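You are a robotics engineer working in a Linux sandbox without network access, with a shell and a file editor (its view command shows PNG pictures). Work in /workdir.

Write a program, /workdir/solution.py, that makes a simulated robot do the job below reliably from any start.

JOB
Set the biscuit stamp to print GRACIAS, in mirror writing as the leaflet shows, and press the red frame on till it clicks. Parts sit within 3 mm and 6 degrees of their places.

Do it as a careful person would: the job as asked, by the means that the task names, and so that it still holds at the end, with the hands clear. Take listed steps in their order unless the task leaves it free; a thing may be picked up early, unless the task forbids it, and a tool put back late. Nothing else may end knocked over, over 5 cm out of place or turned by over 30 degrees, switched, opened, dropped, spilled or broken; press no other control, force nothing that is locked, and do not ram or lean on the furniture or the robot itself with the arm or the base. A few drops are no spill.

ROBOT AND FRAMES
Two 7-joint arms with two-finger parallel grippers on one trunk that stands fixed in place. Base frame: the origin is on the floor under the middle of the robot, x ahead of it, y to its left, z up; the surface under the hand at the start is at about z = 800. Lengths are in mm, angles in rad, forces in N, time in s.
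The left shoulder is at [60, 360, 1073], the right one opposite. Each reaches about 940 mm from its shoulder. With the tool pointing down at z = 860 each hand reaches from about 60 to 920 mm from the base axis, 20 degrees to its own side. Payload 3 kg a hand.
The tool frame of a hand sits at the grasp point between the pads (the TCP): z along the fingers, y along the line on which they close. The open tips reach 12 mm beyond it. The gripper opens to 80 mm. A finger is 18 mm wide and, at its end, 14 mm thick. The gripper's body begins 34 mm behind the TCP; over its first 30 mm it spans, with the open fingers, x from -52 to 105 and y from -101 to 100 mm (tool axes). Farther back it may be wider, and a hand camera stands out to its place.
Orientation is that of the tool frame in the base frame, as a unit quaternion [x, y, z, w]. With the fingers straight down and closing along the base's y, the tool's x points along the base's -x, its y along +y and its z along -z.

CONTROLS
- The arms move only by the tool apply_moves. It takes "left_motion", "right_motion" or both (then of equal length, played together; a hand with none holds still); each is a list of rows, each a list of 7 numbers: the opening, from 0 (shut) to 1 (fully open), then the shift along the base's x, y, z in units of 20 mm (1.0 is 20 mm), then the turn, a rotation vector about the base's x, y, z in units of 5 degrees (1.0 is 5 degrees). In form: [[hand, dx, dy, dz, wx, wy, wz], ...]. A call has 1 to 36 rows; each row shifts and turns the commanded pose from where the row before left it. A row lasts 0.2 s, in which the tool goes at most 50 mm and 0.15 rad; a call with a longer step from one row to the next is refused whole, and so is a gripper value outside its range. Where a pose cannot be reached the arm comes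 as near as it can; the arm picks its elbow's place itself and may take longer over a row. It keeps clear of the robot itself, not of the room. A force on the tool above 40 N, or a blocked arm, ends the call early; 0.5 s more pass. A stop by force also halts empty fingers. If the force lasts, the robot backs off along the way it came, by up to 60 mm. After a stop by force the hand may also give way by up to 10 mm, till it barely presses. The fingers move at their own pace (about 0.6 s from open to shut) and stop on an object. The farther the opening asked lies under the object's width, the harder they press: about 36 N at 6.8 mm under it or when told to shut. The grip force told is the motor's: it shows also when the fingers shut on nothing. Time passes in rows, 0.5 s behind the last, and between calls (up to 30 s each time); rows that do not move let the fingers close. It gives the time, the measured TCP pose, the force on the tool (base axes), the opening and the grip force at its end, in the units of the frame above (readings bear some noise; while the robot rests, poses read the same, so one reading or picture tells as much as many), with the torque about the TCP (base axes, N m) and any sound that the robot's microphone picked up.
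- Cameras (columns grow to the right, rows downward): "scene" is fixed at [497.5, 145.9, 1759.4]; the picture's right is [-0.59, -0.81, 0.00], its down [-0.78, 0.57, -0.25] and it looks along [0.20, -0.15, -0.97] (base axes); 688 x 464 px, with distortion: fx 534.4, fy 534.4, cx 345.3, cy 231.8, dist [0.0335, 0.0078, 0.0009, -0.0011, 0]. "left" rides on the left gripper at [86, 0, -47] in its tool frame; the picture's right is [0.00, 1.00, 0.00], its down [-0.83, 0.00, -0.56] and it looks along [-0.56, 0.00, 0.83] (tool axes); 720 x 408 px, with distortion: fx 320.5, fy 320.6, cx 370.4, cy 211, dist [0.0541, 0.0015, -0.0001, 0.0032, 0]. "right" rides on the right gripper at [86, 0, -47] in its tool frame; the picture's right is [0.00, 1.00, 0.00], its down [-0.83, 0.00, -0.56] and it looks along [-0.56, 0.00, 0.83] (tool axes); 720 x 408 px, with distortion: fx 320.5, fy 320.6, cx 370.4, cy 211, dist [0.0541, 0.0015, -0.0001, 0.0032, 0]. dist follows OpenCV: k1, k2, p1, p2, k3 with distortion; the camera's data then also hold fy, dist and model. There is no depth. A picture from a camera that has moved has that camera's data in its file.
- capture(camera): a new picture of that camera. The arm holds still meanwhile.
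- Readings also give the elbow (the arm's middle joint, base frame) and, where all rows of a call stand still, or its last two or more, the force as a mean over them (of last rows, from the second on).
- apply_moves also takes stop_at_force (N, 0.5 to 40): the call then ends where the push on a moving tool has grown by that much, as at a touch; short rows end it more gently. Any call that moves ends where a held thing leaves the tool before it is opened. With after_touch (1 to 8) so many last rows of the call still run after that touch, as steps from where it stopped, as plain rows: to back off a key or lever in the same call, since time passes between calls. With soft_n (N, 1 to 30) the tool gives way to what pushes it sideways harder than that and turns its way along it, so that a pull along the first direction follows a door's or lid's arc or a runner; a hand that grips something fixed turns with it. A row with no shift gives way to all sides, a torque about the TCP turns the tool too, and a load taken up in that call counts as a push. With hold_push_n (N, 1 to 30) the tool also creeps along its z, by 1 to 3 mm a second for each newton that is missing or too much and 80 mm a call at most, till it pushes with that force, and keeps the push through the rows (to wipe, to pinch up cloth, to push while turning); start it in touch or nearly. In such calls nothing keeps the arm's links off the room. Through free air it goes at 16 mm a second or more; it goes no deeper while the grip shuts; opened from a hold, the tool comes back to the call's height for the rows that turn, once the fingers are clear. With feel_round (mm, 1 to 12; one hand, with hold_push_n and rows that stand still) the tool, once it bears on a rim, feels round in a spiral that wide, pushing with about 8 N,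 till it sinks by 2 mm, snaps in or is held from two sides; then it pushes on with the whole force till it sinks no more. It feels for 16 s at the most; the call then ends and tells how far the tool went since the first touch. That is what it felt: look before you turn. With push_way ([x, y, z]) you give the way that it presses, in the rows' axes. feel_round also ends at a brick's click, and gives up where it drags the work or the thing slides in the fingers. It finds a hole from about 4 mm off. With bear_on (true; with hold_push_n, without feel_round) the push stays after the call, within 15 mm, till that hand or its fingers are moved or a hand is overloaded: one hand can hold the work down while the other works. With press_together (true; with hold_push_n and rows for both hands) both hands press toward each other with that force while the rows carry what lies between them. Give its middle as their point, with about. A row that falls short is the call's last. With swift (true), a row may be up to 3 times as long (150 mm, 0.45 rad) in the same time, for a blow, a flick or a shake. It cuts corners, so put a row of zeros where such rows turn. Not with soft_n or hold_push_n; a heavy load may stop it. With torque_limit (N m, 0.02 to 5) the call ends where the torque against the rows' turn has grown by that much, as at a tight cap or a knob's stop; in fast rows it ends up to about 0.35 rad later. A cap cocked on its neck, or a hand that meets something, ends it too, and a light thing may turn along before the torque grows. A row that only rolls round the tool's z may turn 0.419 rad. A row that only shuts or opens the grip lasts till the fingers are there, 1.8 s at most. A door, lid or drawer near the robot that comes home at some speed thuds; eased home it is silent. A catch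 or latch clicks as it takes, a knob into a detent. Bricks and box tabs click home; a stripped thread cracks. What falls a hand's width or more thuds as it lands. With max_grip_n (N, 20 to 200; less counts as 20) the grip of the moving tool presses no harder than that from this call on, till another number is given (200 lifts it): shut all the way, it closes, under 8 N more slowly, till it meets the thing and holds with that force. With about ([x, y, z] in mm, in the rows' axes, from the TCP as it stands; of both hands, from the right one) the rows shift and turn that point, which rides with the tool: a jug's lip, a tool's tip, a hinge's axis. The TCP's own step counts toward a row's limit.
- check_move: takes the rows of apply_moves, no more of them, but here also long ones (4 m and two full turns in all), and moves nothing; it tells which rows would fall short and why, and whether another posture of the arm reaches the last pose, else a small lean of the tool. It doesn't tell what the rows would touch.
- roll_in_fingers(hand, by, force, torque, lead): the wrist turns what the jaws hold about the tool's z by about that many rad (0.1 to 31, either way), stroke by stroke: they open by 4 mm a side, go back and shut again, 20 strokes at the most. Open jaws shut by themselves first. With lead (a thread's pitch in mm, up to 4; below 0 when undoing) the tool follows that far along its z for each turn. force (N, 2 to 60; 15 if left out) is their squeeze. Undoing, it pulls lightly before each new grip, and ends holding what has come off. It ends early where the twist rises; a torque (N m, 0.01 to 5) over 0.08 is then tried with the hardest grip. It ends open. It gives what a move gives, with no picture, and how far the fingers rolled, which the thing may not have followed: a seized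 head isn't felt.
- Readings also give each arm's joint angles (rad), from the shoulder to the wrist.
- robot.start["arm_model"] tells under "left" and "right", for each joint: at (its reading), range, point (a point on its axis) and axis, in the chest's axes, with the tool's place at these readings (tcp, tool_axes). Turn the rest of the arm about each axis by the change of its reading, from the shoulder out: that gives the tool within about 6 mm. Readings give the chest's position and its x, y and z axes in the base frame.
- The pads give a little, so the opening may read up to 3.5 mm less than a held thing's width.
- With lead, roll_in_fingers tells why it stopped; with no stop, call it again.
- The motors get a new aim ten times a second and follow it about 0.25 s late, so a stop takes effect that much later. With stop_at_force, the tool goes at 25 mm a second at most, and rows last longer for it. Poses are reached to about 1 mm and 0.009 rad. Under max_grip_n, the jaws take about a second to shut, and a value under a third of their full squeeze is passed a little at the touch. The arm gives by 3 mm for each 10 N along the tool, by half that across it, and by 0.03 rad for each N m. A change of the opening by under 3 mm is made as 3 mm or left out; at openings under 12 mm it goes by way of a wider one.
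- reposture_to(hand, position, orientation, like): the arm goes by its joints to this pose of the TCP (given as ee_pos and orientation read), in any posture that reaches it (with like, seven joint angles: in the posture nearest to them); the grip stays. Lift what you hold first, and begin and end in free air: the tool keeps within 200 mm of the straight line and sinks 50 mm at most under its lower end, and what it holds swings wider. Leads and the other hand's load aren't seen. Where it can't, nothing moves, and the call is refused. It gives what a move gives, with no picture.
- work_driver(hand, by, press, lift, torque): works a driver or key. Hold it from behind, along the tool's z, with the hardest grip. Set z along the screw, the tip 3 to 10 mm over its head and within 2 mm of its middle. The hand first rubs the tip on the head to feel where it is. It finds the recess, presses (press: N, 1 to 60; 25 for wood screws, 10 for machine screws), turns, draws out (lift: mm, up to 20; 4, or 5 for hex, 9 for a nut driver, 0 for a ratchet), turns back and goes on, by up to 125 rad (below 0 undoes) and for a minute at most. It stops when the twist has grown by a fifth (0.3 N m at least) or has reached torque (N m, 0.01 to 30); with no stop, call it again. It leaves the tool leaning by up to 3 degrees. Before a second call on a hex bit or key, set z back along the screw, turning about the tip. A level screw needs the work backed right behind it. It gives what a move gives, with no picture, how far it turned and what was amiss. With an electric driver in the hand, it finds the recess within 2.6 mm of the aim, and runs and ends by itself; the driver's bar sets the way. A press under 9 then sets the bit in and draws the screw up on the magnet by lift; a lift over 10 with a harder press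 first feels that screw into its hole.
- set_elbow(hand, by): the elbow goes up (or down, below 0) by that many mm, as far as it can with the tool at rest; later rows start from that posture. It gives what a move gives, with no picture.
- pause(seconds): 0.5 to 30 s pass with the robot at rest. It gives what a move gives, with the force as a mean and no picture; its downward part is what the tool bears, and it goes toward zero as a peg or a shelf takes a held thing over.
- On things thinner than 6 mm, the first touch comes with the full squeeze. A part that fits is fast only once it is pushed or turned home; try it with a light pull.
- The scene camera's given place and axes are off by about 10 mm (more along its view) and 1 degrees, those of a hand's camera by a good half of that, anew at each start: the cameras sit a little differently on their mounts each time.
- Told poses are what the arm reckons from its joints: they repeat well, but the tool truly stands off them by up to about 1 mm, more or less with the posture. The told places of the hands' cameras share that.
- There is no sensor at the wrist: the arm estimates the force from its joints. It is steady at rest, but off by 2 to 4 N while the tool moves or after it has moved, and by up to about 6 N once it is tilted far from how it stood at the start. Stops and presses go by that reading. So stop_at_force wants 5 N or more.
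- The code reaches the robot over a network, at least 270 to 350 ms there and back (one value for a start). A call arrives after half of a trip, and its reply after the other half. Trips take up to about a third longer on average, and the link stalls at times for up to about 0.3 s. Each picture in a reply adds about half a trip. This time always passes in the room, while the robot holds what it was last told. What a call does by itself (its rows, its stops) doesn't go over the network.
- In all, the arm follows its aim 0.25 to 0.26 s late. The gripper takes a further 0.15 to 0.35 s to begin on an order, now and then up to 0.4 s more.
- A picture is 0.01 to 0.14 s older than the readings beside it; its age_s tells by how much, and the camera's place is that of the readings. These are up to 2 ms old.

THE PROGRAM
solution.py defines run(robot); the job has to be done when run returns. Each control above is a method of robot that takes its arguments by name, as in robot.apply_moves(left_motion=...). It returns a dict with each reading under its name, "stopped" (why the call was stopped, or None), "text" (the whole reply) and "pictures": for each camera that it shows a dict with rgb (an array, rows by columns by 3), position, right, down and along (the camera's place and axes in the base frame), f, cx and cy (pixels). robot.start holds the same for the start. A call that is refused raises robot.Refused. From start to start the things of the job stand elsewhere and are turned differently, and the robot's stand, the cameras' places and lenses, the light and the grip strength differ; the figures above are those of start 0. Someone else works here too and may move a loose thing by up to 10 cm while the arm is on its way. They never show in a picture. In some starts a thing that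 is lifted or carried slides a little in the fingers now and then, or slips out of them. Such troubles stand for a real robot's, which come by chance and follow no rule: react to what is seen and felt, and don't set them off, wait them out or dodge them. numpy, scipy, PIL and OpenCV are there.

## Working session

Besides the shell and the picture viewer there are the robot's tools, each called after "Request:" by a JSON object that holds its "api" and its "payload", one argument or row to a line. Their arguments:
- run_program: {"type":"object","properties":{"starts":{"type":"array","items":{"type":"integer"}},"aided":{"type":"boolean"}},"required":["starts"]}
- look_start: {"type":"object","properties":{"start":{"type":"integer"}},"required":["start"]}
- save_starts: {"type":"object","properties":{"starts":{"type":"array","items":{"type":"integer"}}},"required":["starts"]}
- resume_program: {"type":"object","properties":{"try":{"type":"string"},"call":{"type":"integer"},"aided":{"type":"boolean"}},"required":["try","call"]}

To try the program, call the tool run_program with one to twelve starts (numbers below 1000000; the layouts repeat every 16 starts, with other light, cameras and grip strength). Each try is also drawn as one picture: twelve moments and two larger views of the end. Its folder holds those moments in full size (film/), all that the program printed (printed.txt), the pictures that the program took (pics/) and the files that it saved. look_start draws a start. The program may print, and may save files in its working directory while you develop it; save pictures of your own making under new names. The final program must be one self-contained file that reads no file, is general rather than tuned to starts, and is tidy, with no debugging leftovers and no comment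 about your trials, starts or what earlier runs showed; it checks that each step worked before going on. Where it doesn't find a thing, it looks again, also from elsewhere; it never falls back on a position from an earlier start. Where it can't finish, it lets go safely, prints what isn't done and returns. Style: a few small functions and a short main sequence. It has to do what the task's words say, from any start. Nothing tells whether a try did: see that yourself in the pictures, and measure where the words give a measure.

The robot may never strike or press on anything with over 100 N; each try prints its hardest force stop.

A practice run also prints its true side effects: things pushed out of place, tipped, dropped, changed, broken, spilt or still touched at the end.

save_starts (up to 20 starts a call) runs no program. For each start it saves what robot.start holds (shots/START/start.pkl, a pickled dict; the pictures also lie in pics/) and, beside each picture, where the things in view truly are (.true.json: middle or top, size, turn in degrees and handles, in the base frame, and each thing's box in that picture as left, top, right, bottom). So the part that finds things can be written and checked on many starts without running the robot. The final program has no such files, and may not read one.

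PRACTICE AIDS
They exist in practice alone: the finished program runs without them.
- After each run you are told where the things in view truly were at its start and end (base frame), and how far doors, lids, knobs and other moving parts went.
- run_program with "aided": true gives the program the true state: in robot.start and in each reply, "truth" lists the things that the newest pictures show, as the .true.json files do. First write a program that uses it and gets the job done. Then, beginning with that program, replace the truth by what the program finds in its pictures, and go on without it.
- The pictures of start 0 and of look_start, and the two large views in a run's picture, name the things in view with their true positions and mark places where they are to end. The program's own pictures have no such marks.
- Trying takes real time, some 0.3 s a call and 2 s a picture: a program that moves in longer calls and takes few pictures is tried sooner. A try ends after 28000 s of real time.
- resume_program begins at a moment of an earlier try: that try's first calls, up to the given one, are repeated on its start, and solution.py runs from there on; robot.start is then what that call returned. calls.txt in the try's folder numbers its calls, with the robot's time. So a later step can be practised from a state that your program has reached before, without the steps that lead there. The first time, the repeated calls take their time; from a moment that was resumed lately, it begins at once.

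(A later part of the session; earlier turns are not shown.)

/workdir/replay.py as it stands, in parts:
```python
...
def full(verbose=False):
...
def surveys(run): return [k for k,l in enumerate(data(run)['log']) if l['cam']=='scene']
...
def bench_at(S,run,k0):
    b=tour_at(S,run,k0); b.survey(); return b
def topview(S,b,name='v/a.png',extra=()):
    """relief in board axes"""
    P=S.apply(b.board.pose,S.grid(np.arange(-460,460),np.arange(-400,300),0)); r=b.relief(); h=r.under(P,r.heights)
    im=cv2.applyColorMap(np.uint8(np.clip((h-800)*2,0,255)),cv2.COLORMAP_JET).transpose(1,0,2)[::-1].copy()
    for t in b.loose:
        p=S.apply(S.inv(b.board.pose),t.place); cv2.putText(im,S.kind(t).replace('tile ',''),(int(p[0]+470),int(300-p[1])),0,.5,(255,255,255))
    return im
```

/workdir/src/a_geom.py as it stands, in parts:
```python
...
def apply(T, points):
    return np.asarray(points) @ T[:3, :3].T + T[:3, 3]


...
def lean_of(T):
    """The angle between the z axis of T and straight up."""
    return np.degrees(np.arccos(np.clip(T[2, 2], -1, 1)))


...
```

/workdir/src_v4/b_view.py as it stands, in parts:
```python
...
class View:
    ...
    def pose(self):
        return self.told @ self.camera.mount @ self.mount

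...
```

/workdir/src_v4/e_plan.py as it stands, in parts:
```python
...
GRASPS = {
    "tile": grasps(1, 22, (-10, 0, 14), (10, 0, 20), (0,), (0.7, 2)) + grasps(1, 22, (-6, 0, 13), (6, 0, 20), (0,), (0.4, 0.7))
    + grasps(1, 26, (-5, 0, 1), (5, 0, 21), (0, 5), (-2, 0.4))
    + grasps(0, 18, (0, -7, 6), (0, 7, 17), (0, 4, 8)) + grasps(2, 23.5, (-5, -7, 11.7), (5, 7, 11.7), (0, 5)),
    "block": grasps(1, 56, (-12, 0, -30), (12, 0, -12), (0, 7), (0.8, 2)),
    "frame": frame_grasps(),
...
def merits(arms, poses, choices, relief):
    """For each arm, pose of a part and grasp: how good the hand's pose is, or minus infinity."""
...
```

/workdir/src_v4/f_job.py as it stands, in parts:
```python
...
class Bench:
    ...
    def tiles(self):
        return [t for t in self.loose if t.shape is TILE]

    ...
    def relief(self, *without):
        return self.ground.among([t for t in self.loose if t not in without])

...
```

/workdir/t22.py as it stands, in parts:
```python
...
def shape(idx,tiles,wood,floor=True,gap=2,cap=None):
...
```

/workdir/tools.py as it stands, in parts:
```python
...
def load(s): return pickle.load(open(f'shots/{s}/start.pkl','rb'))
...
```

View /workdir/runs/028_start29/film.png

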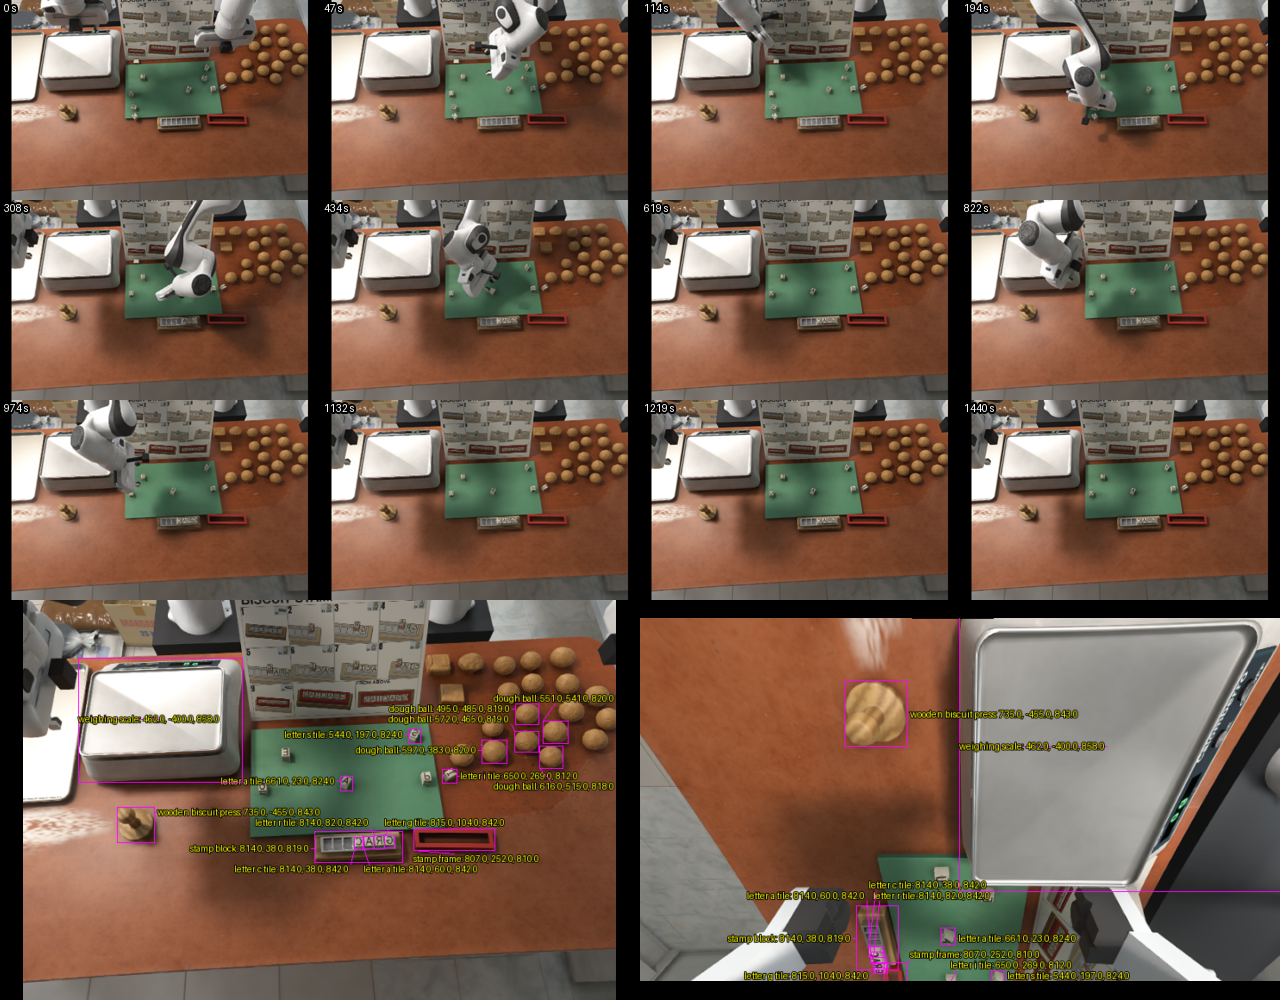

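```bash
cd /workdir; cat t44.py; cat replay.py; cat off.py; cat ed.py; cat t16.py t38.py t41.py
```

```text
# offline: survey, then first decision for the wanted thing:  run:i:thing
from replay import *
import sys
S=full(True); say=S.note
class Stop(Exception): pass
for a in sys.argv[1:]:
    run,i,what=a.split(':'); S.note=lambda *a:None; b=bench_at(S,run,surveys(run)[int(i)]); S.note=say; off._D.clear()
    t=b.frame if what=='frame' else [t for t in b.tiles() if (t.letter or '?')==what][0]
    print('==',a,'ease %.1f / without block %.1f'%(S.ease(b.arms,t,b.relief(t)),S.ease(b.arms,t,b.relief(t,b.block))))
    def take(bench,arm,thing,grasp):
        T=thing.pose@grasp.pose; print(' take',S.kind(thing),arm.name,grasp[2:],'lean %.0f'%(180-S.lean_of(T)),grasp.pose[:3,3])
        bench.loose.remove(thing); arm.load,arm.grasp,arm.hold,arm.width,arm.opening=thing,grasp,S.inv(grasp.squared),grasp.width,0; arm.pose=S.shift(z=45)@T
    def set_down(bench,arm,place):
        thing=arm.load; arm.route(S.shift(z=30)@place@S.inv(arm.hold),bench.relief()); thing.pose=place; bench.loose.append(thing); arm.load=None
        print(' down',S.step_between(np.eye(4),S.inv(b.board.pose)@place))
    def hand_over(bench,frame):
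        giver,taker=sorted(bench.arms,key=lambda arm:arm.load is not frame); pose,g=S.plan_handover(giver,taker,bench.relief()); giver.route(pose@S.inv(giver.hold),bench.relief()); print(' handover',pose[:3,3]); raise Stop
    def drag(bench,t):
        if t.shape is S.TILE: raise S.NoWay
        arm,f,way=S.plan_drag(t,bench.arms,bench.board,bench.relief(t)); t.pose=S.shift(*way)@t.pose; print(" drag",way)
    def fin(*a): raise Stop
    S.take,S.set_down,S.hand_over,S.drag=take,set_down,hand_over,drag
    try:
        for _ in range(4): S.advance(b,[t],S.seats(b.block) if what=='frame' else S.pockets(b.block,1),fin)
    except Stop: pass
    except S.Trouble as e: print(e)
# offline replay of logged surveys
from off import *
import off, re
def full(verbose=False):
    S=lib('a_geom b_view c_find d_arm e_plan f_job')
    def f(x):
        if isinstance(x,(tuple,list)): return '('+' '.join(map(f,x))+')'
        if isinstance(x,np.ndarray): return '['+' '.join('%.1f'%v for v in x.ravel())+']'
        return '%.2f'%x if isinstance(x,float) else str(x)
    S.note=(lambda *a:print(' '.join(map(f,a)))) if verbose else (lambda *a:None)
    S.kind=lambda t:'tile '+(t.letter or '?') if t.shape is S.TILE else t.shape.name
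    return S
def data(run):
    if run not in off._D: off._D[run]=pickle.load(open(f'runs/{run}/log.pkl','rb'))
    return off._D[run]
def surveys(run): return [k for k,l in enumerate(data(run)['log']) if l['cam']=='scene']
def tour_at(S,run,k0,fresh=False):
    """bench and the views of the tour that begins with picture k0"""
    D=data(run)
    class R:
        start=D['start'] if 'left' in D['start'].get('pictures',{}) else pickle.load(open('shots/%s/start.pkl'%run.split('start')[1],'rb'))
        def capture(s,camera): return dict(pictures={camera:s.pic})
    r=R(); b=S.Bench(r); A={a.name:a for a in b.arms}; views=[]; T={}
    for c in [b.scene]+[a.camera for a in b.arms]:
        if not fresh: c.mount,c.cast=cams(D['log'][k0]['st'],c.name)
    for l in D['log'][k0:k0+11]:
        r.pic=dict(l['pic']); r.pic['rgb']=cv2.imdecode(r.pic['rgb'],1)
        if l['cam']=='scene': views.append(b.scene.look())
        else: A[l['cam']].read(l['r']); views.append(A[l['cam']].look())
        views[-1].raw=r.pic['rgb']
        for t in l['truth'] or []: T[(t['name'],tuple(np.round(np.array(t['centre'])/5)))]=t
    for a in b.arms: a.pose=S.shift(620,480*a.side,1130)@S.turn(z=-90*a.side)@S.DOWN; a.width=80
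    b.truth=list(T.values()); b.views=views; b.tour=lambda *a:list(views); b.look_round=lambda *a:[S.copy(views[0])]
    return b
def bench_at(S,run,k0):
    b=tour_at(S,run,k0); b.survey(); return b
def topview(S,b,name='v/a.png',extra=()):
    """relief in board axes"""
    P=S.apply(b.board.pose,S.grid(np.arange(-460,460),np.arange(-400,300),0)); r=b.relief(); h=r.under(P,r.heights)
    im=cv2.applyColorMap(np.uint8(np.clip((h-800)*2,0,255)),cv2.COLORMAP_JET).transpose(1,0,2)[::-1].copy()
    for t in b.loose:
        p=S.apply(S.inv(b.board.pose),t.place); cv2.putText(im,S.kind(t).replace('tile ',''),(int(p[0]+470),int(300-p[1])),0,.5,(255,255,255))
    return im
# offline harness
import pickle, glob, types, numpy as np, cv2, time
from tools import montage, truth
np.set_printoptions(suppress=True,precision=2,linewidth=200)
def lib(parts='a_geom b_view c_find d_arm'):
    S=types.ModuleType('S')
    for p in parts.split(): exec(compile(open(f'/workdir/src/{p}.py').read(),p+'.py','exec'),S.__dict__)
    return S
SURV={0:'009',3:'009',**{n:'012' for n in (1,4,5,6,7,8,10,11,12,13,14)}}
def survey(S,n):
    D=pickle.load(open(f'runs/{SURV[n]}_start{n}/log.pkl','rb'))
    class R:
        start=D['start']
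        def capture(s,camera): return dict(s.r,pictures={camera:s.pic})
    r=R(); arms={k:S.Arm(r,k) for k in('left','right')}; scene=S.Camera(r,'scene'); views=[]; T={}
    for l in D['log']:
        r.pic=l['pic']; r.r=l['r']
        if l['cam']=='scene': views.append(S.View(scene,r.pic))
        else: arms[l['cam']].read(l['r']); views.append(arms[l['cam']].look())
        for t in l['truth']: T[(t['name'],tuple(np.round(np.array(t['centre'])/5)))]=t
    return views,[arms['left'].camera,arms['right'].camera,scene],list(T.values()),arms
def overlay(S,v,things,sc=3,pad=12,crop=True,col=(255,0,255)):
    im=cv2.resize(v.image,None,fx=sc,fy=sc,interpolation=cv2.INTER_CUBIC).clip(0,255).astype(np.uint8); U=[]
    for t in things:
        P=S.apply(t.pose,t.shape.points); u=v.project(P); U.append(u); u=u[~t.hides(P,v.pose[:3,3])]
        for p in u:
            if abs(p).max()<5000: cv2.circle(im,tuple(np.round((p+.5)*sc-.5).astype(int)),1 if sc>3 else 0,col,-1)
    if not crop: return im
    u=np.concatenate(U); lo=np.maximum(u.min(0)-pad,0); hi=np.maximum(u.max(0)+pad,lo+5)
    return im[int(lo[1]*sc):int(hi[1]*sc),int(lo[0]*sc):int(hi[0]*sc)]
def restore(S,n):
    V,C,T,A=survey(S,n); m,b,lf,bl,fr,tl=pickle.load(open('things/%d.pkl'%n,'rb'))
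    for c,(mt,cast) in zip(C,m): c.mount,c.cast=mt,cast
    for v,mt in zip(V,m[3:]): v.mount=mt
    return V,C,T,A,S.Thing(S.BOARD,b),S.Thing(S.LEAFLET,lf),S.Thing(S.BLOCK,bl),S.Thing(S.FRAME,fr),[S.Thing(S.TILE,p,l) for p,l in tl]
def fitw(im,w,h):
    if im.size==0: return np.zeros((h,w,3),np.uint8)
    k=min(w/im.shape[1],h/im.shape[0]); return cv2.resize(im,None,fx=k,fy=k,interpolation=cv2.INTER_AREA if k<1 else cv2.INTER_CUBIC)
_D={}
def cams(st,name):
    m,c=st['cams'][name]; return m,(c if isinstance(c,tuple) else (c,0))
def logged(S,run,k):
    """view k of a logged run, with the things as they were known just before it"""
    if run not in _D: _D[run]=pickle.load(open(f'runs/{run}/log.pkl','rb'))
    D=_D[run]; l=D['log'][k]; pic=dict(l['pic']); pic['rgb']=cv2.imdecode(pic['rgb'],1); st=l['st']
    class R:
        start=D['start'] if 'left' in D['start'].get('pictures',{}) else pickle.load(open('shots/%s/start.pkl'%run.split('start')[1],'rb'))
        def capture(s,camera): return dict(l['r'],pictures={camera:pic})
    shapes={len(x.points):x for x in (S.TILE,S.BLOCK,S.FRAME)}; shapes.update({342:S.BLOCK,430:S.FRAME,'block':S.BLOCK,'frame':S.FRAME})
    things=[S.Thing(S.stamp(st['seated']) if n=='block' and 'seated' in st else shapes.get(n,S.TILE),p,le) for n,p,le in st['things']]
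    arm=None
    if l['cam']=='scene': c=S.Camera(R(),'scene'); c.mount,c.cast=cams(st,'scene'); v=S.View(c,pic)
    else:
        arm=S.Arm(R(),l['cam']); arm.camera.mount,arm.camera.cast=cams(st,l['cam']); arm.read(l['r']); arm.width,arm.hold,i=st['arms'][l['cam']]
        if i is not None: arm.load=things[i]; arm.grasp=S.Grasp(*st['grasps'][l['cam']]) if 'grasps' in st and hasattr(S,'Grasp') else None
        v=arm.look()
    v.raw=pic['rgb']; v.truth=l['truth']; v.reply=l['r']
    return v,arm,things,([S.Thing(S.BOARD,st['fixed'][0]),S.Thing(S.LEAFLET,st['fixed'][1])] if st['fixed'] else [])
def zoom(S,v,things,box,sc=4,dots=True):
    x0,y0,x1,y1=box; im=cv2.resize(v.raw[y0:y1,x0:x1],None,fx=sc,fy=sc,interpolation=cv2.INTER_CUBIC)
    for t,col in zip(things,[(255,0,255),(0,255,255),(255,255,0)]*9):
        P=S.apply(t.pose,t.shape.points); u=v.project(P); ok=v.shows(u)
        for o in things: ok&=~o.hides(P,v.pose[:3,3])
        for p in u[ok]: cv2.circle(im,tuple(np.round((p-(x0,y0)+.5)*sc-.5).astype(int)),1,col,-1)
    return im
def edit(f,*pairs):
    s=open('/workdir/src/'+f).read()
    for a,b in pairs:
        assert s.count(a)==1,(f,a,s.count(a)); s=s.replace(a,b)
    open('/workdir/src/'+f,'w').write(s)
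def between(f,a,b):
    s=open('/workdir/src/'+f).read(); i=s.index(a); return s[i:s.index(b,i)]
from off import *
import sys
S=lib('a_geom b_view c_find d_arm e_plan'); S.note=lambda *a:None
ims=[]
for a in sys.argv[1:]:
    run,k=a.split(':'); v,arm,things,fx=logged(S,run,int(k))
    im=zoom(S,v,things,(160,0,560,400),1) if arm else cv2.resize(zoom(S,v,things,(112,0,576,464),1),(400,400)); cv2.putText(im,a[4:],(5,15),0,.5,(255,255,0)); ims.append(im)
while len(ims)%4: ims.append(ims[0]*0)
cv2.imwrite('v/a.png',np.concatenate([np.concatenate(ims[i:i+4],1) for i in range(0,len(ims),4)])[...,::-1])
# crops of a board-frame point from the logged pictures:  run:k:x:y ...
from replay import *
import sys
S=full(); ims=[]
for a in sys.argv[1:]:
    run,k,x,y,*r=a.split(':'); k=int(k); r=int(r[0]) if r else 130
    v,arm,things,fx=logged(S,run,k); P=S.apply(fx[0].pose,(float(x),float(y),10)); u=v.project(P)
    w=int(r*v.focal[0]/np.linalg.norm(P-v.pose[:3,3]))
    im=cv2.getRectSubPix(v.raw,(2*w,int(1.5*w)),tuple(map(float,u))); im=cv2.resize(im,(400,300),interpolation=cv2.INTER_CUBIC); cv2.putText(im,a[4:],(5,15),0,.5,(255,255,0)); ims.append(im)
    if len(off._D)>1: off._D.clear()
while len(ims)%4: ims.append(ims[0]*0)
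cv2.imwrite('v/a.png',np.concatenate([np.concatenate(ims[i:i+4],1) for i in range(0,len(ims),4)])[...,::-1])
# frame finder on logged surveys: run[:i,j..] ...
from replay import *
import sys,glob
S=full()
for a in sys.argv[1:]:
    run,_,sel=a.partition(':'); ks=surveys(run); print(run,end=' ')
    for i in ([int(x) for x in sel.split(',')] if sel else range(len(ks))):
        k=ks[i]
        if k+11>len(data(run)['log']): continue
        b=tour_at(S,run,k); V=b.views; C=[b.scene]+[a.camera for a in b.arms]
        board=S.calibrate(V,C); lf=S.find_leaflet(V,board); bl,ag=S.find_block(V,board,lf,[board,lf])
        fr,fa=S.find_frame(V,board,lf,[board,lf,bl])
        tf=[t for t in b.truth if 'frame' in t['name']]
        E=(S.apply(fr.pose,(0,0,9.7))-tf[0]['centre']).round() if tf else None; bad=E is None or abs(E).max()>2 or abs(S.lean_of(fr.pose)-tf[0]["tilt"])>3
        print(("\n  %d F %.2f %s %.1f/%s\n"%(i,fa,E,S.lean_of(fr.pose),tf and tf[0]["tilt"])) if bad else "%.2f"%fa,end=" ",flush=True)
    print(); off._D.clear()
```

View /workdir/runs/028_start16/film.png

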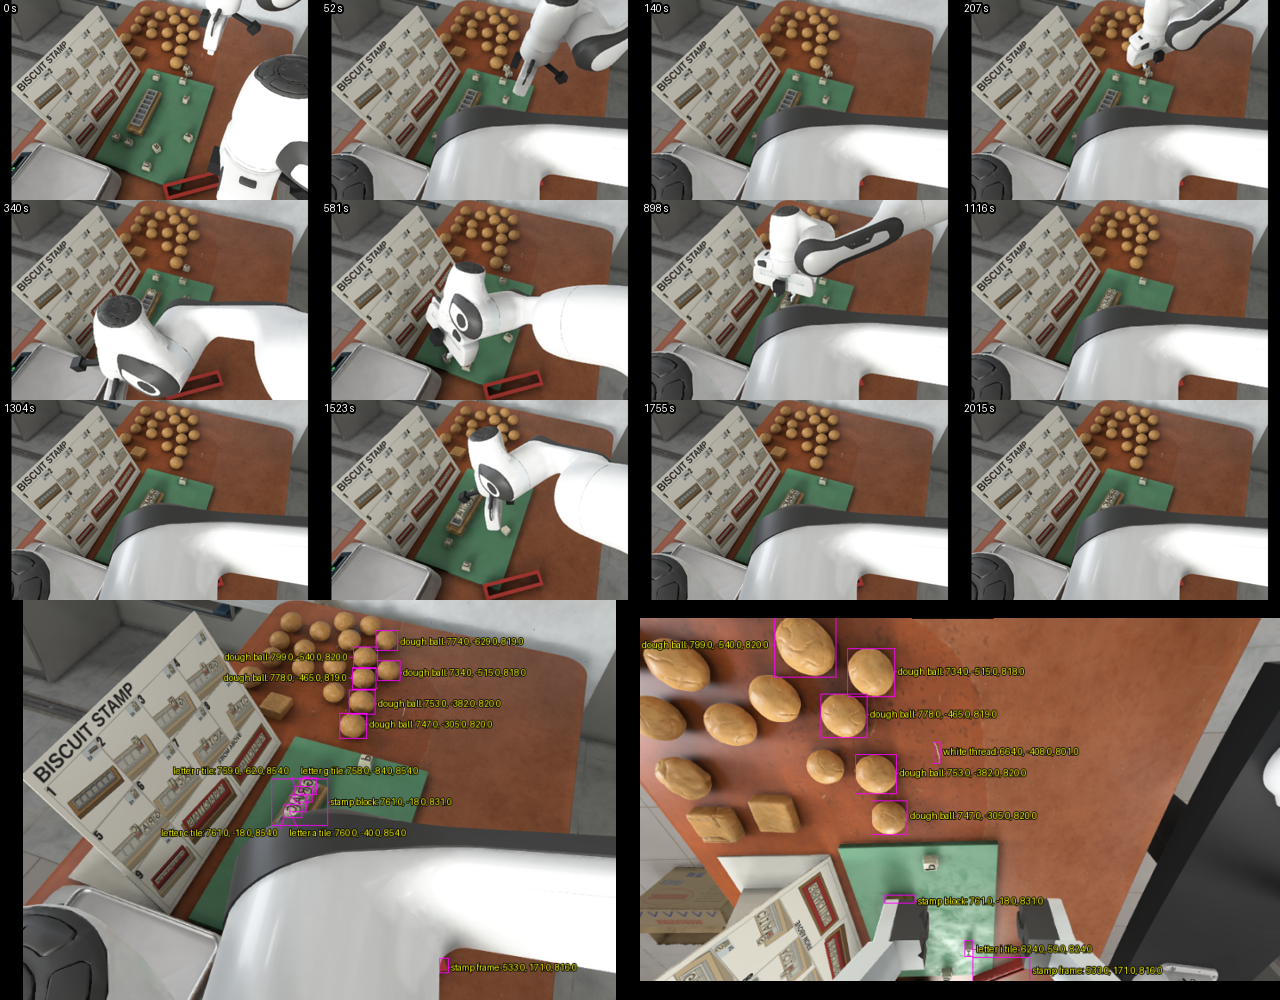

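Request:
{"api": "save_starts", "payload": {
  "starts": [100,101,102,103,104,105,106,107,108,109,110,111,112,113,114,115,116,117,118,119]
}}

```text
shots/100: start.pkl, pics/000_scene.true.json, pics/000_right.true.json, pics/000_left.true.json
shots/101: start.pkl, pics/000_scene.true.json, pics/000_right.true.json, pics/000_left.true.json
shots/102: start.pkl, pics/000_scene.true.json, pics/000_right.true.json, pics/000_left.true.json
shots/103: start.pkl, pics/000_scene.true.json, pics/000_right.true.json, pics/000_left.true.json
shots/104: start.pkl, pics/000_scene.true.json, pics/000_right.true.json, pics/000_left.true.json
shots/105: start.pkl, pics/000_scene.true.json, pics/000_right.true.json, pics/000_left.true.json
shots/106: start.pkl, pics/000_scene.true.json, pics/000_right.true.json, pics/000_left.true.json
shots/107: start.pkl, pics/000_scene.true.json, pics/000_right.true.json, pics/000_left.true.json
shots/108: start.pkl, pics/000_scene.true.json, pics/000_right.true.json, pics/000_left.true.json
shots/109: start.pkl, pics/000_scene.true.json, pics/000_right.true.json, pics/000_left.true.json
shots/110: start.pkl, pics/000_scene.true.json, pics/000_right.true.json, pics/000_left.true.json
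shots/111: start.pkl, pics/000_scene.true.json, pics/000_right.true.json, pics/000_left.true.json
shots/112: start.pkl, pics/000_scene.true.json, pics/000_right.true.json, pics/000_left.true.json
shots/113: start.pkl, pics/000_scene.true.json, pics/000_right.true.json, pics/000_left.true.json
shots/114: start.pkl, pics/000_scene.true.json, pics/000_right.true.json, pics/000_left.true.json
shots/115: start.pkl, pics/000_scene.true.json, pics/000_right.true.json, pics/000_left.true.json
shots/116: start.pkl, pics/000_scene.true.json, pics/000_right.true.json, pics/000_left.true.json
shots/117: start.pkl, pics/000_scene.true.json, pics/000_right.true.json, pics/000_left.true.json
shots/118: start.pkl, pics/000_scene.true.json, pics/000_right.true.json, pics/000_left.true.json
shots/119: start.pkl, pics/000_scene.true.json, pics/000_right.true.json, pics/000_left.true.json
```

```bash
cd /workdir; cat > t47.py <<'E'
import pickle,glob,numpy as np
np.set_printoptions(suppress=True,precision=2,linewidth=200)
def show(n,st):
    p=st['pictures']['scene']; pos=np.array(p['position']); al=np.array(p['along']); hit=pos+al*(800-pos[2])/al[2]
    h=st['pictures']['left']
    print(n,pos.round(),hit.round()[:2],'f %.0f'%p['f'],p['rgb'].shape[:2],'| hand f %.0f'%h['f'],h['rgb'].shape[:2], np.round(st['chest position']), np.round(st['left_ee_pos']),np.round(st['right_ee_pos']))
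for f in sorted(glob.glob('shots/*/start.pkl'),key=lambda f:int(f.split('/')[1])): show(f.split('/')[1],pickle.load(open(f,'rb')))
for f in sorted(glob.glob('runs/028*/log.pkl')): show(f.split('/')[1],pickle.load(open(f,'rb'))['start'])
E
python3 t47.py
```

```text
0 [ 498.  146. 1759.] [694.   1.] f 534 (464, 688) | hand f 320 (408, 720) [   0.    0. 1073.] [ 582.  274. 1076.] [ 637. -242. 1144.]
1 [ 881.   16. 1743.] [640.  62.] f 517 (464, 688) | hand f 320 (408, 720) [   0.   -0. 1073.] [ 569.  304. 1086.] [ 602. -154. 1091.]
2 [ 417.  122. 1788.] [674. -56.] f 464 (464, 688) | hand f 320 (408, 720) [   0.   -0. 1073.] [ 499.  201. 1151.] [ 507. -213. 1083.]
3 [ 286.   66. 1731.] [602. -38.] f 472 (464, 688) | hand f 320 (408, 720) [  -0.    0. 1073.] [ 484.  242. 1093.] [ 600. -283. 1088.]
4 [ 440.    4. 1770.] [653. -36.] f 613 (464, 688) | hand f 320 (408, 720) [  -0.    0. 1073.] [ 506.  307. 1080.] [ 492. -208. 1110.]
5 [ 407.  135. 1795.] [ 657. -128.] f 607 (464, 688) | hand f 320 (408, 720) [   0.    0. 1073.] [ 625.  211. 1143.] [ 529. -244. 1127.]
6 [ 994.   42. 1777.] [638.  13.] f 571 (464, 688) | hand f 320 (408, 720) [   0.   -0. 1073.] [ 493.  285. 1068.] [ 641. -232. 1139.]
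7 [ 941. -213. 1764.] [641.  68.] f 410 (464, 688) | hand f 320 (408, 720) [   0.   -0. 1073.] [ 470.  222. 1157.] [ 491. -244. 1082.]
8 [ 438.  -19. 1762.] [ 659. -106.] f 567 (464, 688) | hand f 320 (408, 720) [   0.    0. 1073.] [ 633.  201. 1133.] [ 589. -290. 1133.]
9 [ 431.  110. 1754.] [716. -69.] f 577 (464, 688) | hand f 320 (408, 720) [   0.   -0. 1073.] [ 610.  284. 1132.] [ 632. -275. 1152.]
10 [ 434.  -54. 1782.] [595. -89.] f 416 (464, 688) | hand f 320 (408, 720) [  -0.   -0. 1073.] [ 596.  187. 1075.] [ 487. -328. 1099.]
11 [ 843.   21. 1785.] [661.  62.] f 488 (464, 688) | hand f 320 (408, 720) [  -0.   -0. 1073.] [ 502.  277. 1120.] [ 524. -245. 1107.]
12 [ 906.   84. 1769.] [654.  67.] f 529 (464, 688) | hand f 320 (408, 720) [   0.   -0. 1073.] [ 565.  228. 1084.] [ 487. -183. 1112.]
13 [ 883.  -18. 1822.] [691.  35.] f 410 (464, 688) | hand f 320 (408, 720) [   0.   -0. 1073.] [ 473.  217. 1162.] [ 584. -312. 1146.]
14 [ 398.  -28. 1756.] [696. -45.] f 517 (464, 688) | hand f 320 (408, 720) [  -0.   -0. 1073.] [ 588.  212. 1152.] [ 479. -268. 1120.]
15 [ 385.   45. 1783.] [581.  11.] f 479 (464, 688) | hand f 320 (408, 720) [  -0.   -0. 1073.] [ 574.  250. 1108.] [ 538. -192. 1153.]
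100 [ 352.  141. 1725.] [701. -38.] f 613 (464, 688) | hand f 320 (408, 720) [   0.   -0. 1073.] [ 478.  269. 1145.] [ 621. -264. 1058.]
101 [ 384.  104. 1806.] [656. -87.] f 562 (464, 688) | hand f 320 (408, 720) [  -0.    0. 1073.] [ 572.  225. 1156.] [ 469. -243. 1109.]
102 [ 990. -384. 1624.] [537.  89.] f 596 (464, 688) | hand f 320 (408, 720) [  -0.    0. 1073.] [ 640.  265. 1106.] [ 529. -205. 1156.]
103 [ 971.  -46. 1736.] [740.  19.] f 483 (464, 688) | hand f 320 (408, 720) [  -0.    0. 1073.] [ 499.  156. 1074.] [ 606. -223. 1097.]
104 [ 412.   58. 1741.] [677. -96.] f 570 (464, 688) | hand f 320 (408, 720) [  -0.    0. 1073.] [ 650.  189. 1130.] [ 591. -238. 1069.]
105 [ 399.  141. 1700.] [731. -76.] f 576 (464, 688) | hand f 320 (408, 720) [   0.    0. 1073.] [ 603.  220. 1115.] [ 648. -223. 1096.]
106 [ 193. -998. 1631.] [603.  25.] f 613 (464, 688) | hand f 320 (408, 720) [   0.    0. 1073.] [ 531.  165. 1132.] [ 449. -260. 1085.]
107 [ 914.  -45. 1787.] [614.  74.] f 547 (464, 688) | hand f 320 (408, 720) [  -0.   -0. 1073.] [ 588.  316. 1162.] [ 500. -218. 1169.]
108 [1122.  -80. 2051.] [618.  67.] f 613 (464, 688) | hand f 320 (408, 720) [   0.   -0. 1073.] [ 527.  224. 1140.] [ 584. -185. 1114.]
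109 [ 996.  109. 1780.] [699. -54.] f 477 (464, 688) | hand f 320 (408, 720) [  -0.    0. 1073.] [ 644.  237. 1073.] [ 552. -240. 1067.]
110 [ 344.  205. 2084.] [754. -62.] f 613 (464, 688) | hand f 320 (408, 720) [   0.   -0. 1073.] [ 534.  227. 1102.] [ 612. -284. 1094.]
111 [ 405.   -0. 1783.] [567. -37.] f 467 (464, 688) | hand f 320 (408, 720) [  -0.    0. 1073.] [ 488.  237. 1147.] [ 516. -229. 1104.]
112 [ 440.  -68. 1778.] [666.  -2.] f 537 (464, 688) | hand f 320 (408, 720) [   0.    0. 1073.] [ 594.  310. 1127.] [ 501. -193. 1066.]
113 [ 917.    8. 1751.] [632.  79.] f 535 (464, 688) | hand f 320 (408, 720) [  -0.   -0. 1073.] [ 505.  297. 1064.] [ 663. -202. 1093.]
114 [ 442.  -56. 1805.] [615. -93.] f 477 (464, 688) | hand f 320 (408, 720) [  -0.   -0. 1073.] [ 539.  162. 1071.] [ 478. -213. 1114.]
115 [ 423.  138. 1747.] [625. -10.] f 435 (464, 688) | hand f 320 (408, 720) [   0.    0. 1073.] [ 519.  176. 1078.] [ 644. -257. 1072.]
116 [ 100. -589. 1168.] [875. 197.] f 613 (464, 688) | hand f 320 (408, 720) [   0.    0. 1073.] [ 546.  209. 1114.] [ 634. -156. 1064.]
117 [ 336.   -3. 1772.] [625. -93.] f 508 (464, 688) | hand f 320 (408, 720) [   0.   -0. 1073.] [ 546.  132. 1135.] [ 567. -374. 1114.]
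118 [1062. -149. 2101.] [640.  63.] f 613 (464, 688) | hand f 320 (408, 720) [   0.   -0. 1073.] [ 571.  307. 1078.] [ 520. -216. 1129.]
119 [ 923.  252. 1751.] [721. -57.] f 497 (464, 688) | hand f 320 (408, 720) [   0.    0. 1073.] [ 547.  179. 1143.] [ 582. -240. 1068.]
028_start16 [ 512.  502. 1571.] [744. -90.] f 613 (464, 688) | hand f 320 (408, 720) [  -0.    0. 1073.] [ 459.  263. 1093.] [ 591. -155. 1082.]
028_start19 [ 424.    7. 1770.] [591.  -5.] f 461 (464, 688) | hand f 320 (408, 720) [  -0.    0. 1073.] [ 539.  190. 1146.] [ 478. -253. 1163.]
028_start20 [ 376.  200. 1742.] [712. -45.] f 613 (464, 688) | hand f 320 (408, 720) [  -0.   -0. 1073.] [ 559.  337. 1094.] [ 560. -173. 1085.]
028_start25 [ 489.  181. 1716.] [ 724. -135.] f 613 (464, 688) | hand f 320 (408, 720) [  -0.    0. 1073.] [ 617.  228. 1138.] [ 610. -198. 1103.]
028_start26 [ 355.  -39. 1766.] [ 590. -110.] f 472 (464, 688) | hand f 320 (408, 720) [  -0.   -0. 1073.] [ 629.  151. 1094.] [ 593. -330. 1128.]
028_start29 [1103.  -46. 1778.] [692. -25.] f 534 (464, 688) | hand f 320 (408, 720) [   0.   -0. 1073.] [ 603.  191. 1064.] [ 527. -310. 1117.]
028_start30 [ 373.   49. 1740.] [717. -44.] f 539 (464, 688) | hand f 320 (408, 720) [  -0.   -0. 1073.] [ 565.  207. 1104.] [ 646. -257. 1144.]
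```

```bash
cd /workdir; cat > t48.py <<'E'
import sys,cv2,numpy as np
ims=[]
for n in sys.argv[1:]:
    im=cv2.resize(cv2.imread(f'shots/{n}/pics/000_scene.png'),(430,290)); cv2.putText(im,n,(5,20),0,.7,(0,255,255),2); ims.append(im)
while len(ims)%3: ims.append(ims[0]*0)
cv2.imwrite('v/a.png',np.concatenate([np.concatenate(ims[i:i+3],1) for i in range(0,len(ims),3)]))
E
rm -f v/a.png; python3 t48.py 102 106 116 108 110 118 100 119 105
```

```text
(no output)
```

View /workdir/v/a.png

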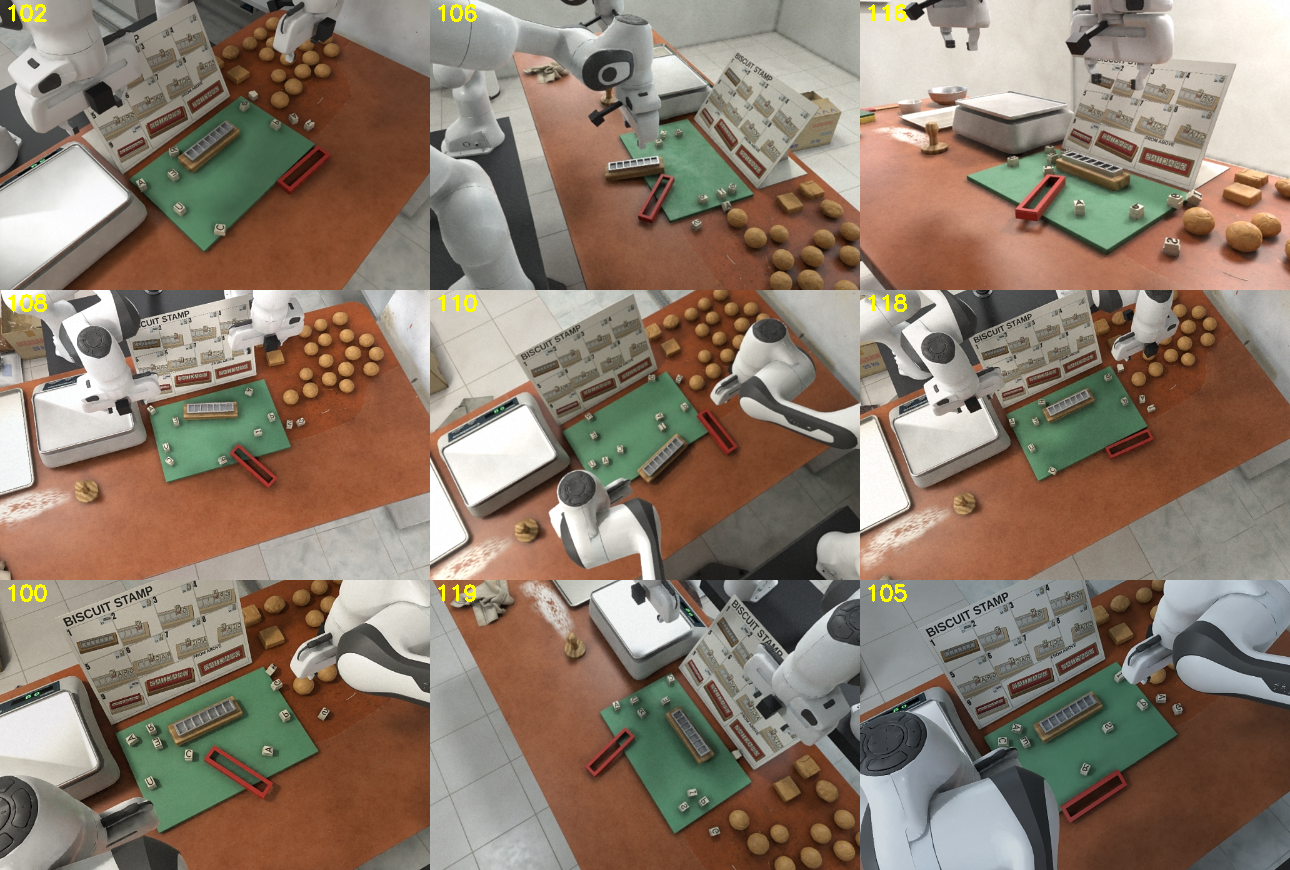

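Request:
{"api": "save_starts", "payload": {
  "starts": [120,121,122,123,124,125,126,127,128,129,130,131,132,133,134,135,136,137,138,139]
}}

```text
shots/120: start.pkl, pics/000_scene.true.json, pics/000_right.true.json, pics/000_left.true.json
shots/121: start.pkl, pics/000_scene.true.json, pics/000_right.true.json, pics/000_left.true.json
shots/122: start.pkl, pics/000_scene.true.json, pics/000_right.true.json, pics/000_left.true.json
shots/123: start.pkl, pics/000_scene.true.json, pics/000_right.true.json, pics/000_left.true.json
shots/124: start.pkl, pics/000_scene.true.json, pics/000_right.true.json, pics/000_left.true.json
shots/125: start.pkl, pics/000_scene.true.json, pics/000_right.true.json, pics/000_left.true.json
shots/126: start.pkl, pics/000_scene.true.json, pics/000_right.true.json, pics/000_left.true.json
shots/127: start.pkl, pics/000_scene.true.json, pics/000_right.true.json, pics/000_left.true.json
shots/128: start.pkl, pics/000_scene.true.json, pics/000_right.true.json, pics/000_left.true.json
shots/129: start.pkl, pics/000_scene.true.json, pics/000_right.true.json, pics/000_left.true.json
shots/130: start.pkl, pics/000_scene.true.json, pics/000_right.true.json, pics/000_left.true.json
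shots/131: start.pkl, pics/000_scene.true.json, pics/000_right.true.json, pics/000_left.true.json
shots/132: start.pkl, pics/000_scene.true.json, pics/000_right.true.json, pics/000_left.true.json
shots/133: start.pkl, pics/000_scene.true.json, pics/000_right.true.json, pics/000_left.true.json
shots/134: start.pkl, pics/000_scene.true.json, pics/000_right.true.json, pics/000_left.true.json
shots/135: start.pkl, pics/000_scene.true.json, pics/000_right.true.json, pics/000_left.true.json
shots/136: start.pkl, pics/000_scene.true.json, pics/000_right.true.json, pics/000_left.true.json
shots/137: start.pkl, pics/000_scene.true.json, pics/000_right.true.json, pics/000_left.true.json
shots/138: start.pkl, pics/000_scene.true.json, pics/000_right.true.json, pics/000_left.true.json
shots/139: start.pkl, pics/000_scene.true.json, pics/000_right.true.json, pics/000_left.true.json
```

Request:
{"api": "save_starts", "payload": {
  "starts": [140,141,142,143,144,145,146,147,148,149,150,151,152,153,154,155,156,157,158,159]
}}

```text
shots/140: start.pkl, pics/000_scene.true.json, pics/000_right.true.json, pics/000_left.true.json
shots/141: start.pkl, pics/000_scene.true.json, pics/000_right.true.json, pics/000_left.true.json
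shots/142: start.pkl, pics/000_scene.true.json, pics/000_right.true.json, pics/000_left.true.json
shots/143: start.pkl, pics/000_scene.true.json, pics/000_right.true.json, pics/000_left.true.json
shots/144: start.pkl, pics/000_scene.true.json, pics/000_right.true.json, pics/000_left.true.json
shots/145: start.pkl, pics/000_scene.true.json, pics/000_right.true.json, pics/000_left.true.json
shots/146: start.pkl, pics/000_scene.true.json, pics/000_right.true.json, pics/000_left.true.json
shots/147: start.pkl, pics/000_scene.true.json, pics/000_right.true.json, pics/000_left.true.json
shots/148: start.pkl, pics/000_scene.true.json, pics/000_right.true.json, pics/000_left.true.json
shots/149: start.pkl, pics/000_scene.true.json, pics/000_right.true.json, pics/000_left.true.json
shots/150: start.pkl, pics/000_scene.true.json, pics/000_right.true.json, pics/000_left.true.json
shots/151: start.pkl, pics/000_scene.true.json, pics/000_right.true.json, pics/000_left.true.json
shots/152: start.pkl, pics/000_scene.true.json, pics/000_right.true.json, pics/000_left.true.json
shots/153: start.pkl, pics/000_scene.true.json, pics/000_right.true.json, pics/000_left.true.json
shots/154: start.pkl, pics/000_scene.true.json, pics/000_right.true.json, pics/000_left.true.json
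shots/155: start.pkl, pics/000_scene.true.json, pics/000_right.true.json, pics/000_left.true.json
shots/156: start.pkl, pics/000_scene.true.json, pics/000_right.true.json, pics/000_left.true.json
shots/157: start.pkl, pics/000_scene.true.json, pics/000_right.true.json, pics/000_left.true.json
shots/158: start.pkl, pics/000_scene.true.json, pics/000_right.true.json, pics/000_left.true.json
shots/159: start.pkl, pics/000_scene.true.json, pics/000_right.true.json, pics/000_left.true.json
```

```bash
cd /workdir; cat > t47.py <<'E'
import pickle,glob,numpy as np
np.set_printoptions(suppress=True,precision=2,linewidth=200)
def show(n,st):
    p=st['pictures']['scene']; pos=np.array(p['position']); al=np.array(p['along']); hit=pos+al*(800-pos[2])/al[2]
    if pos[2]<1690 or abs(pos[1])>260 or pos[0]<280 or pos[0]>1200: print(n,int(n)%16,pos.round(),hit.round()[:2],'f %.0f'%p['f'],p['rgb'].shape[:2])
for f in sorted(glob.glob('shots/*/start.pkl'),key=lambda f:int(f.split('/')[1])): show(f.split('/')[1],pickle.load(open(f,'rb')))
E
python3 t47.py; ls shots | wc -l; df -h . | tail -1; python3 - <<'E'
import pickle
s=pickle.load(open('/workdir/shots/116/start.pkl','rb')); print(s.keys()); print(s['arm_model']['left'])
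E
```

```text
102 6 [ 990. -384. 1624.] [537.  89.] f 596 (464, 688)
106 10 [ 193. -998. 1631.] [603.  25.] f 613 (464, 688)
116 4 [ 100. -589. 1168.] [875. 197.] f 613 (464, 688)
121 9 [  10.  775. 1543.] [ 797. -239.] f 613 (464, 688)
143 15 [ 264.    1. 1744.] [598. -24.] f 507 (464, 688)
152 8 [ 345. -715. 1410.] [678.  47.] f 566 (464, 688)
76
/dev/vda        252G  6.1G   76G   8% /
dict_keys(['stopped', 'text', 'clock', 'left_ee_pos', 'left_orientation', 'left_force', 'left_moment', 'left_width', 'left_grip_force', 'left_joint angles', 'left_elbow', 'right_ee_pos', 'right_orientation', 'right_force', 'right_moment', 'right_width', 'right_grip_force', 'right_joint angles', 'right_elbow', 'chest position', 'chest axes', 'pictures', 'arm_model'])
{'at': [0.20682, -0.14713, 0.09146, 2.12546, 0.01536, 1.16169, 0.29164], 'range': [[-2.86234, 2.86234], [-1.72788, 1.72788], [-2.86234, 2.86234], [0.10472, 3.03687], [-2.86234, 2.86234], [-0.57596, 3.12414], [-3.64774, 2.07694]], 'point': [[60.0, 360.0, 0.0], [60.0, 360.0, 0.0], [14.7, 369.5, 312.6], [92.7, 345.5, 324.6], [461.3, 233.6, 247.9], [461.3, 233.6, 247.9], [545.7, 208.3, 141.0]], 'axis': [[0.0, 0.0, -1.0], [0.2053, 0.9787, 0.0], [0.1434, -0.0301, -0.9892], [0.2928, 0.9561, 0.0134], [-0.8792, 0.2637, 0.3969], [0.287, 0.9579, -0.0007], [-0.0008, 0.0009, 1.0]], 'slides': [False, False, False, False, False, False, False], 'tcp': [545.7, 208.2, 41.0], 'tool_axes': [[-1.0, -0.0005, -0.0008], [-0.0005, 1.0, -0.0009], [0.0008, -0.0009, -1.0]]}
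```

```bash
cd /workdir; export OMP_NUM_THREADS=1 OPENBLAS_NUM_THREADS=1
cat > t49.py <<'E'
from replay import *
import sys
S=full(True); run=sys.argv[1]; i=int(sys.argv[2])
b=bench_at(S,run,surveys(run)[i])
t=[t for t in b.tiles() if t.letter=='I'][0]
print(S.apply(S.inv(b.board.pose),t.place), t.place)
r=b.relief(t)
for nm,ch in (('neat',S.GRASPS['tile']),('askew',S.ASKEW)):
    m=S.merits(b.arms,[t.pose],ch,r)[:,0]; print(nm,m.max(1),np.isfinite(m).sum(1))
    for a in range(2):
        for j in np.argsort(-m[a])[:3]:
            if np.isfinite(m[a,j]): print('  ',a,ch[j][2:],'lean %.0f'%(180-S.lean_of(t.pose@ch[j].pose)),m[a,j])
im=topview(S,b); cv2.imwrite('v/a.png',im)
E
rm -f v/a.png; python3 t49.py 028_start29 1
```

```text
survey block 0.75 [18.1 -173.8 26.8 -0.1 1.0 179.7]
survey frame 0.82 [232.5 -167.4 -12.6 0.2 0.5 176.5]
SURVEY ISPUEA (0 1 2 3)
[249.99  -9.52 -12.61] [649.15 269.86 799.4 ]
neat [-0.72  -inf] [8 0]
   0 (18, 30, 0.0, True) lean 10 -0.7235347246344697
   0 (18, 30, 0.4, True) lean 10 -0.8393384408876722
   0 (18, 30, 0.0, True) lean 0 -1.0779296351320329
askew [-0.72  -inf] [290   0]
   0 (18, 27, np.float64(0.0), False) lean 10 -0.7235347246344697
   0 (18, 27, np.float64(0.4), False) lean 10 -0.8393384408876722
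   0 (18, 27, np.float64(0.375), False) lean 10 -1.0420362610472291
```

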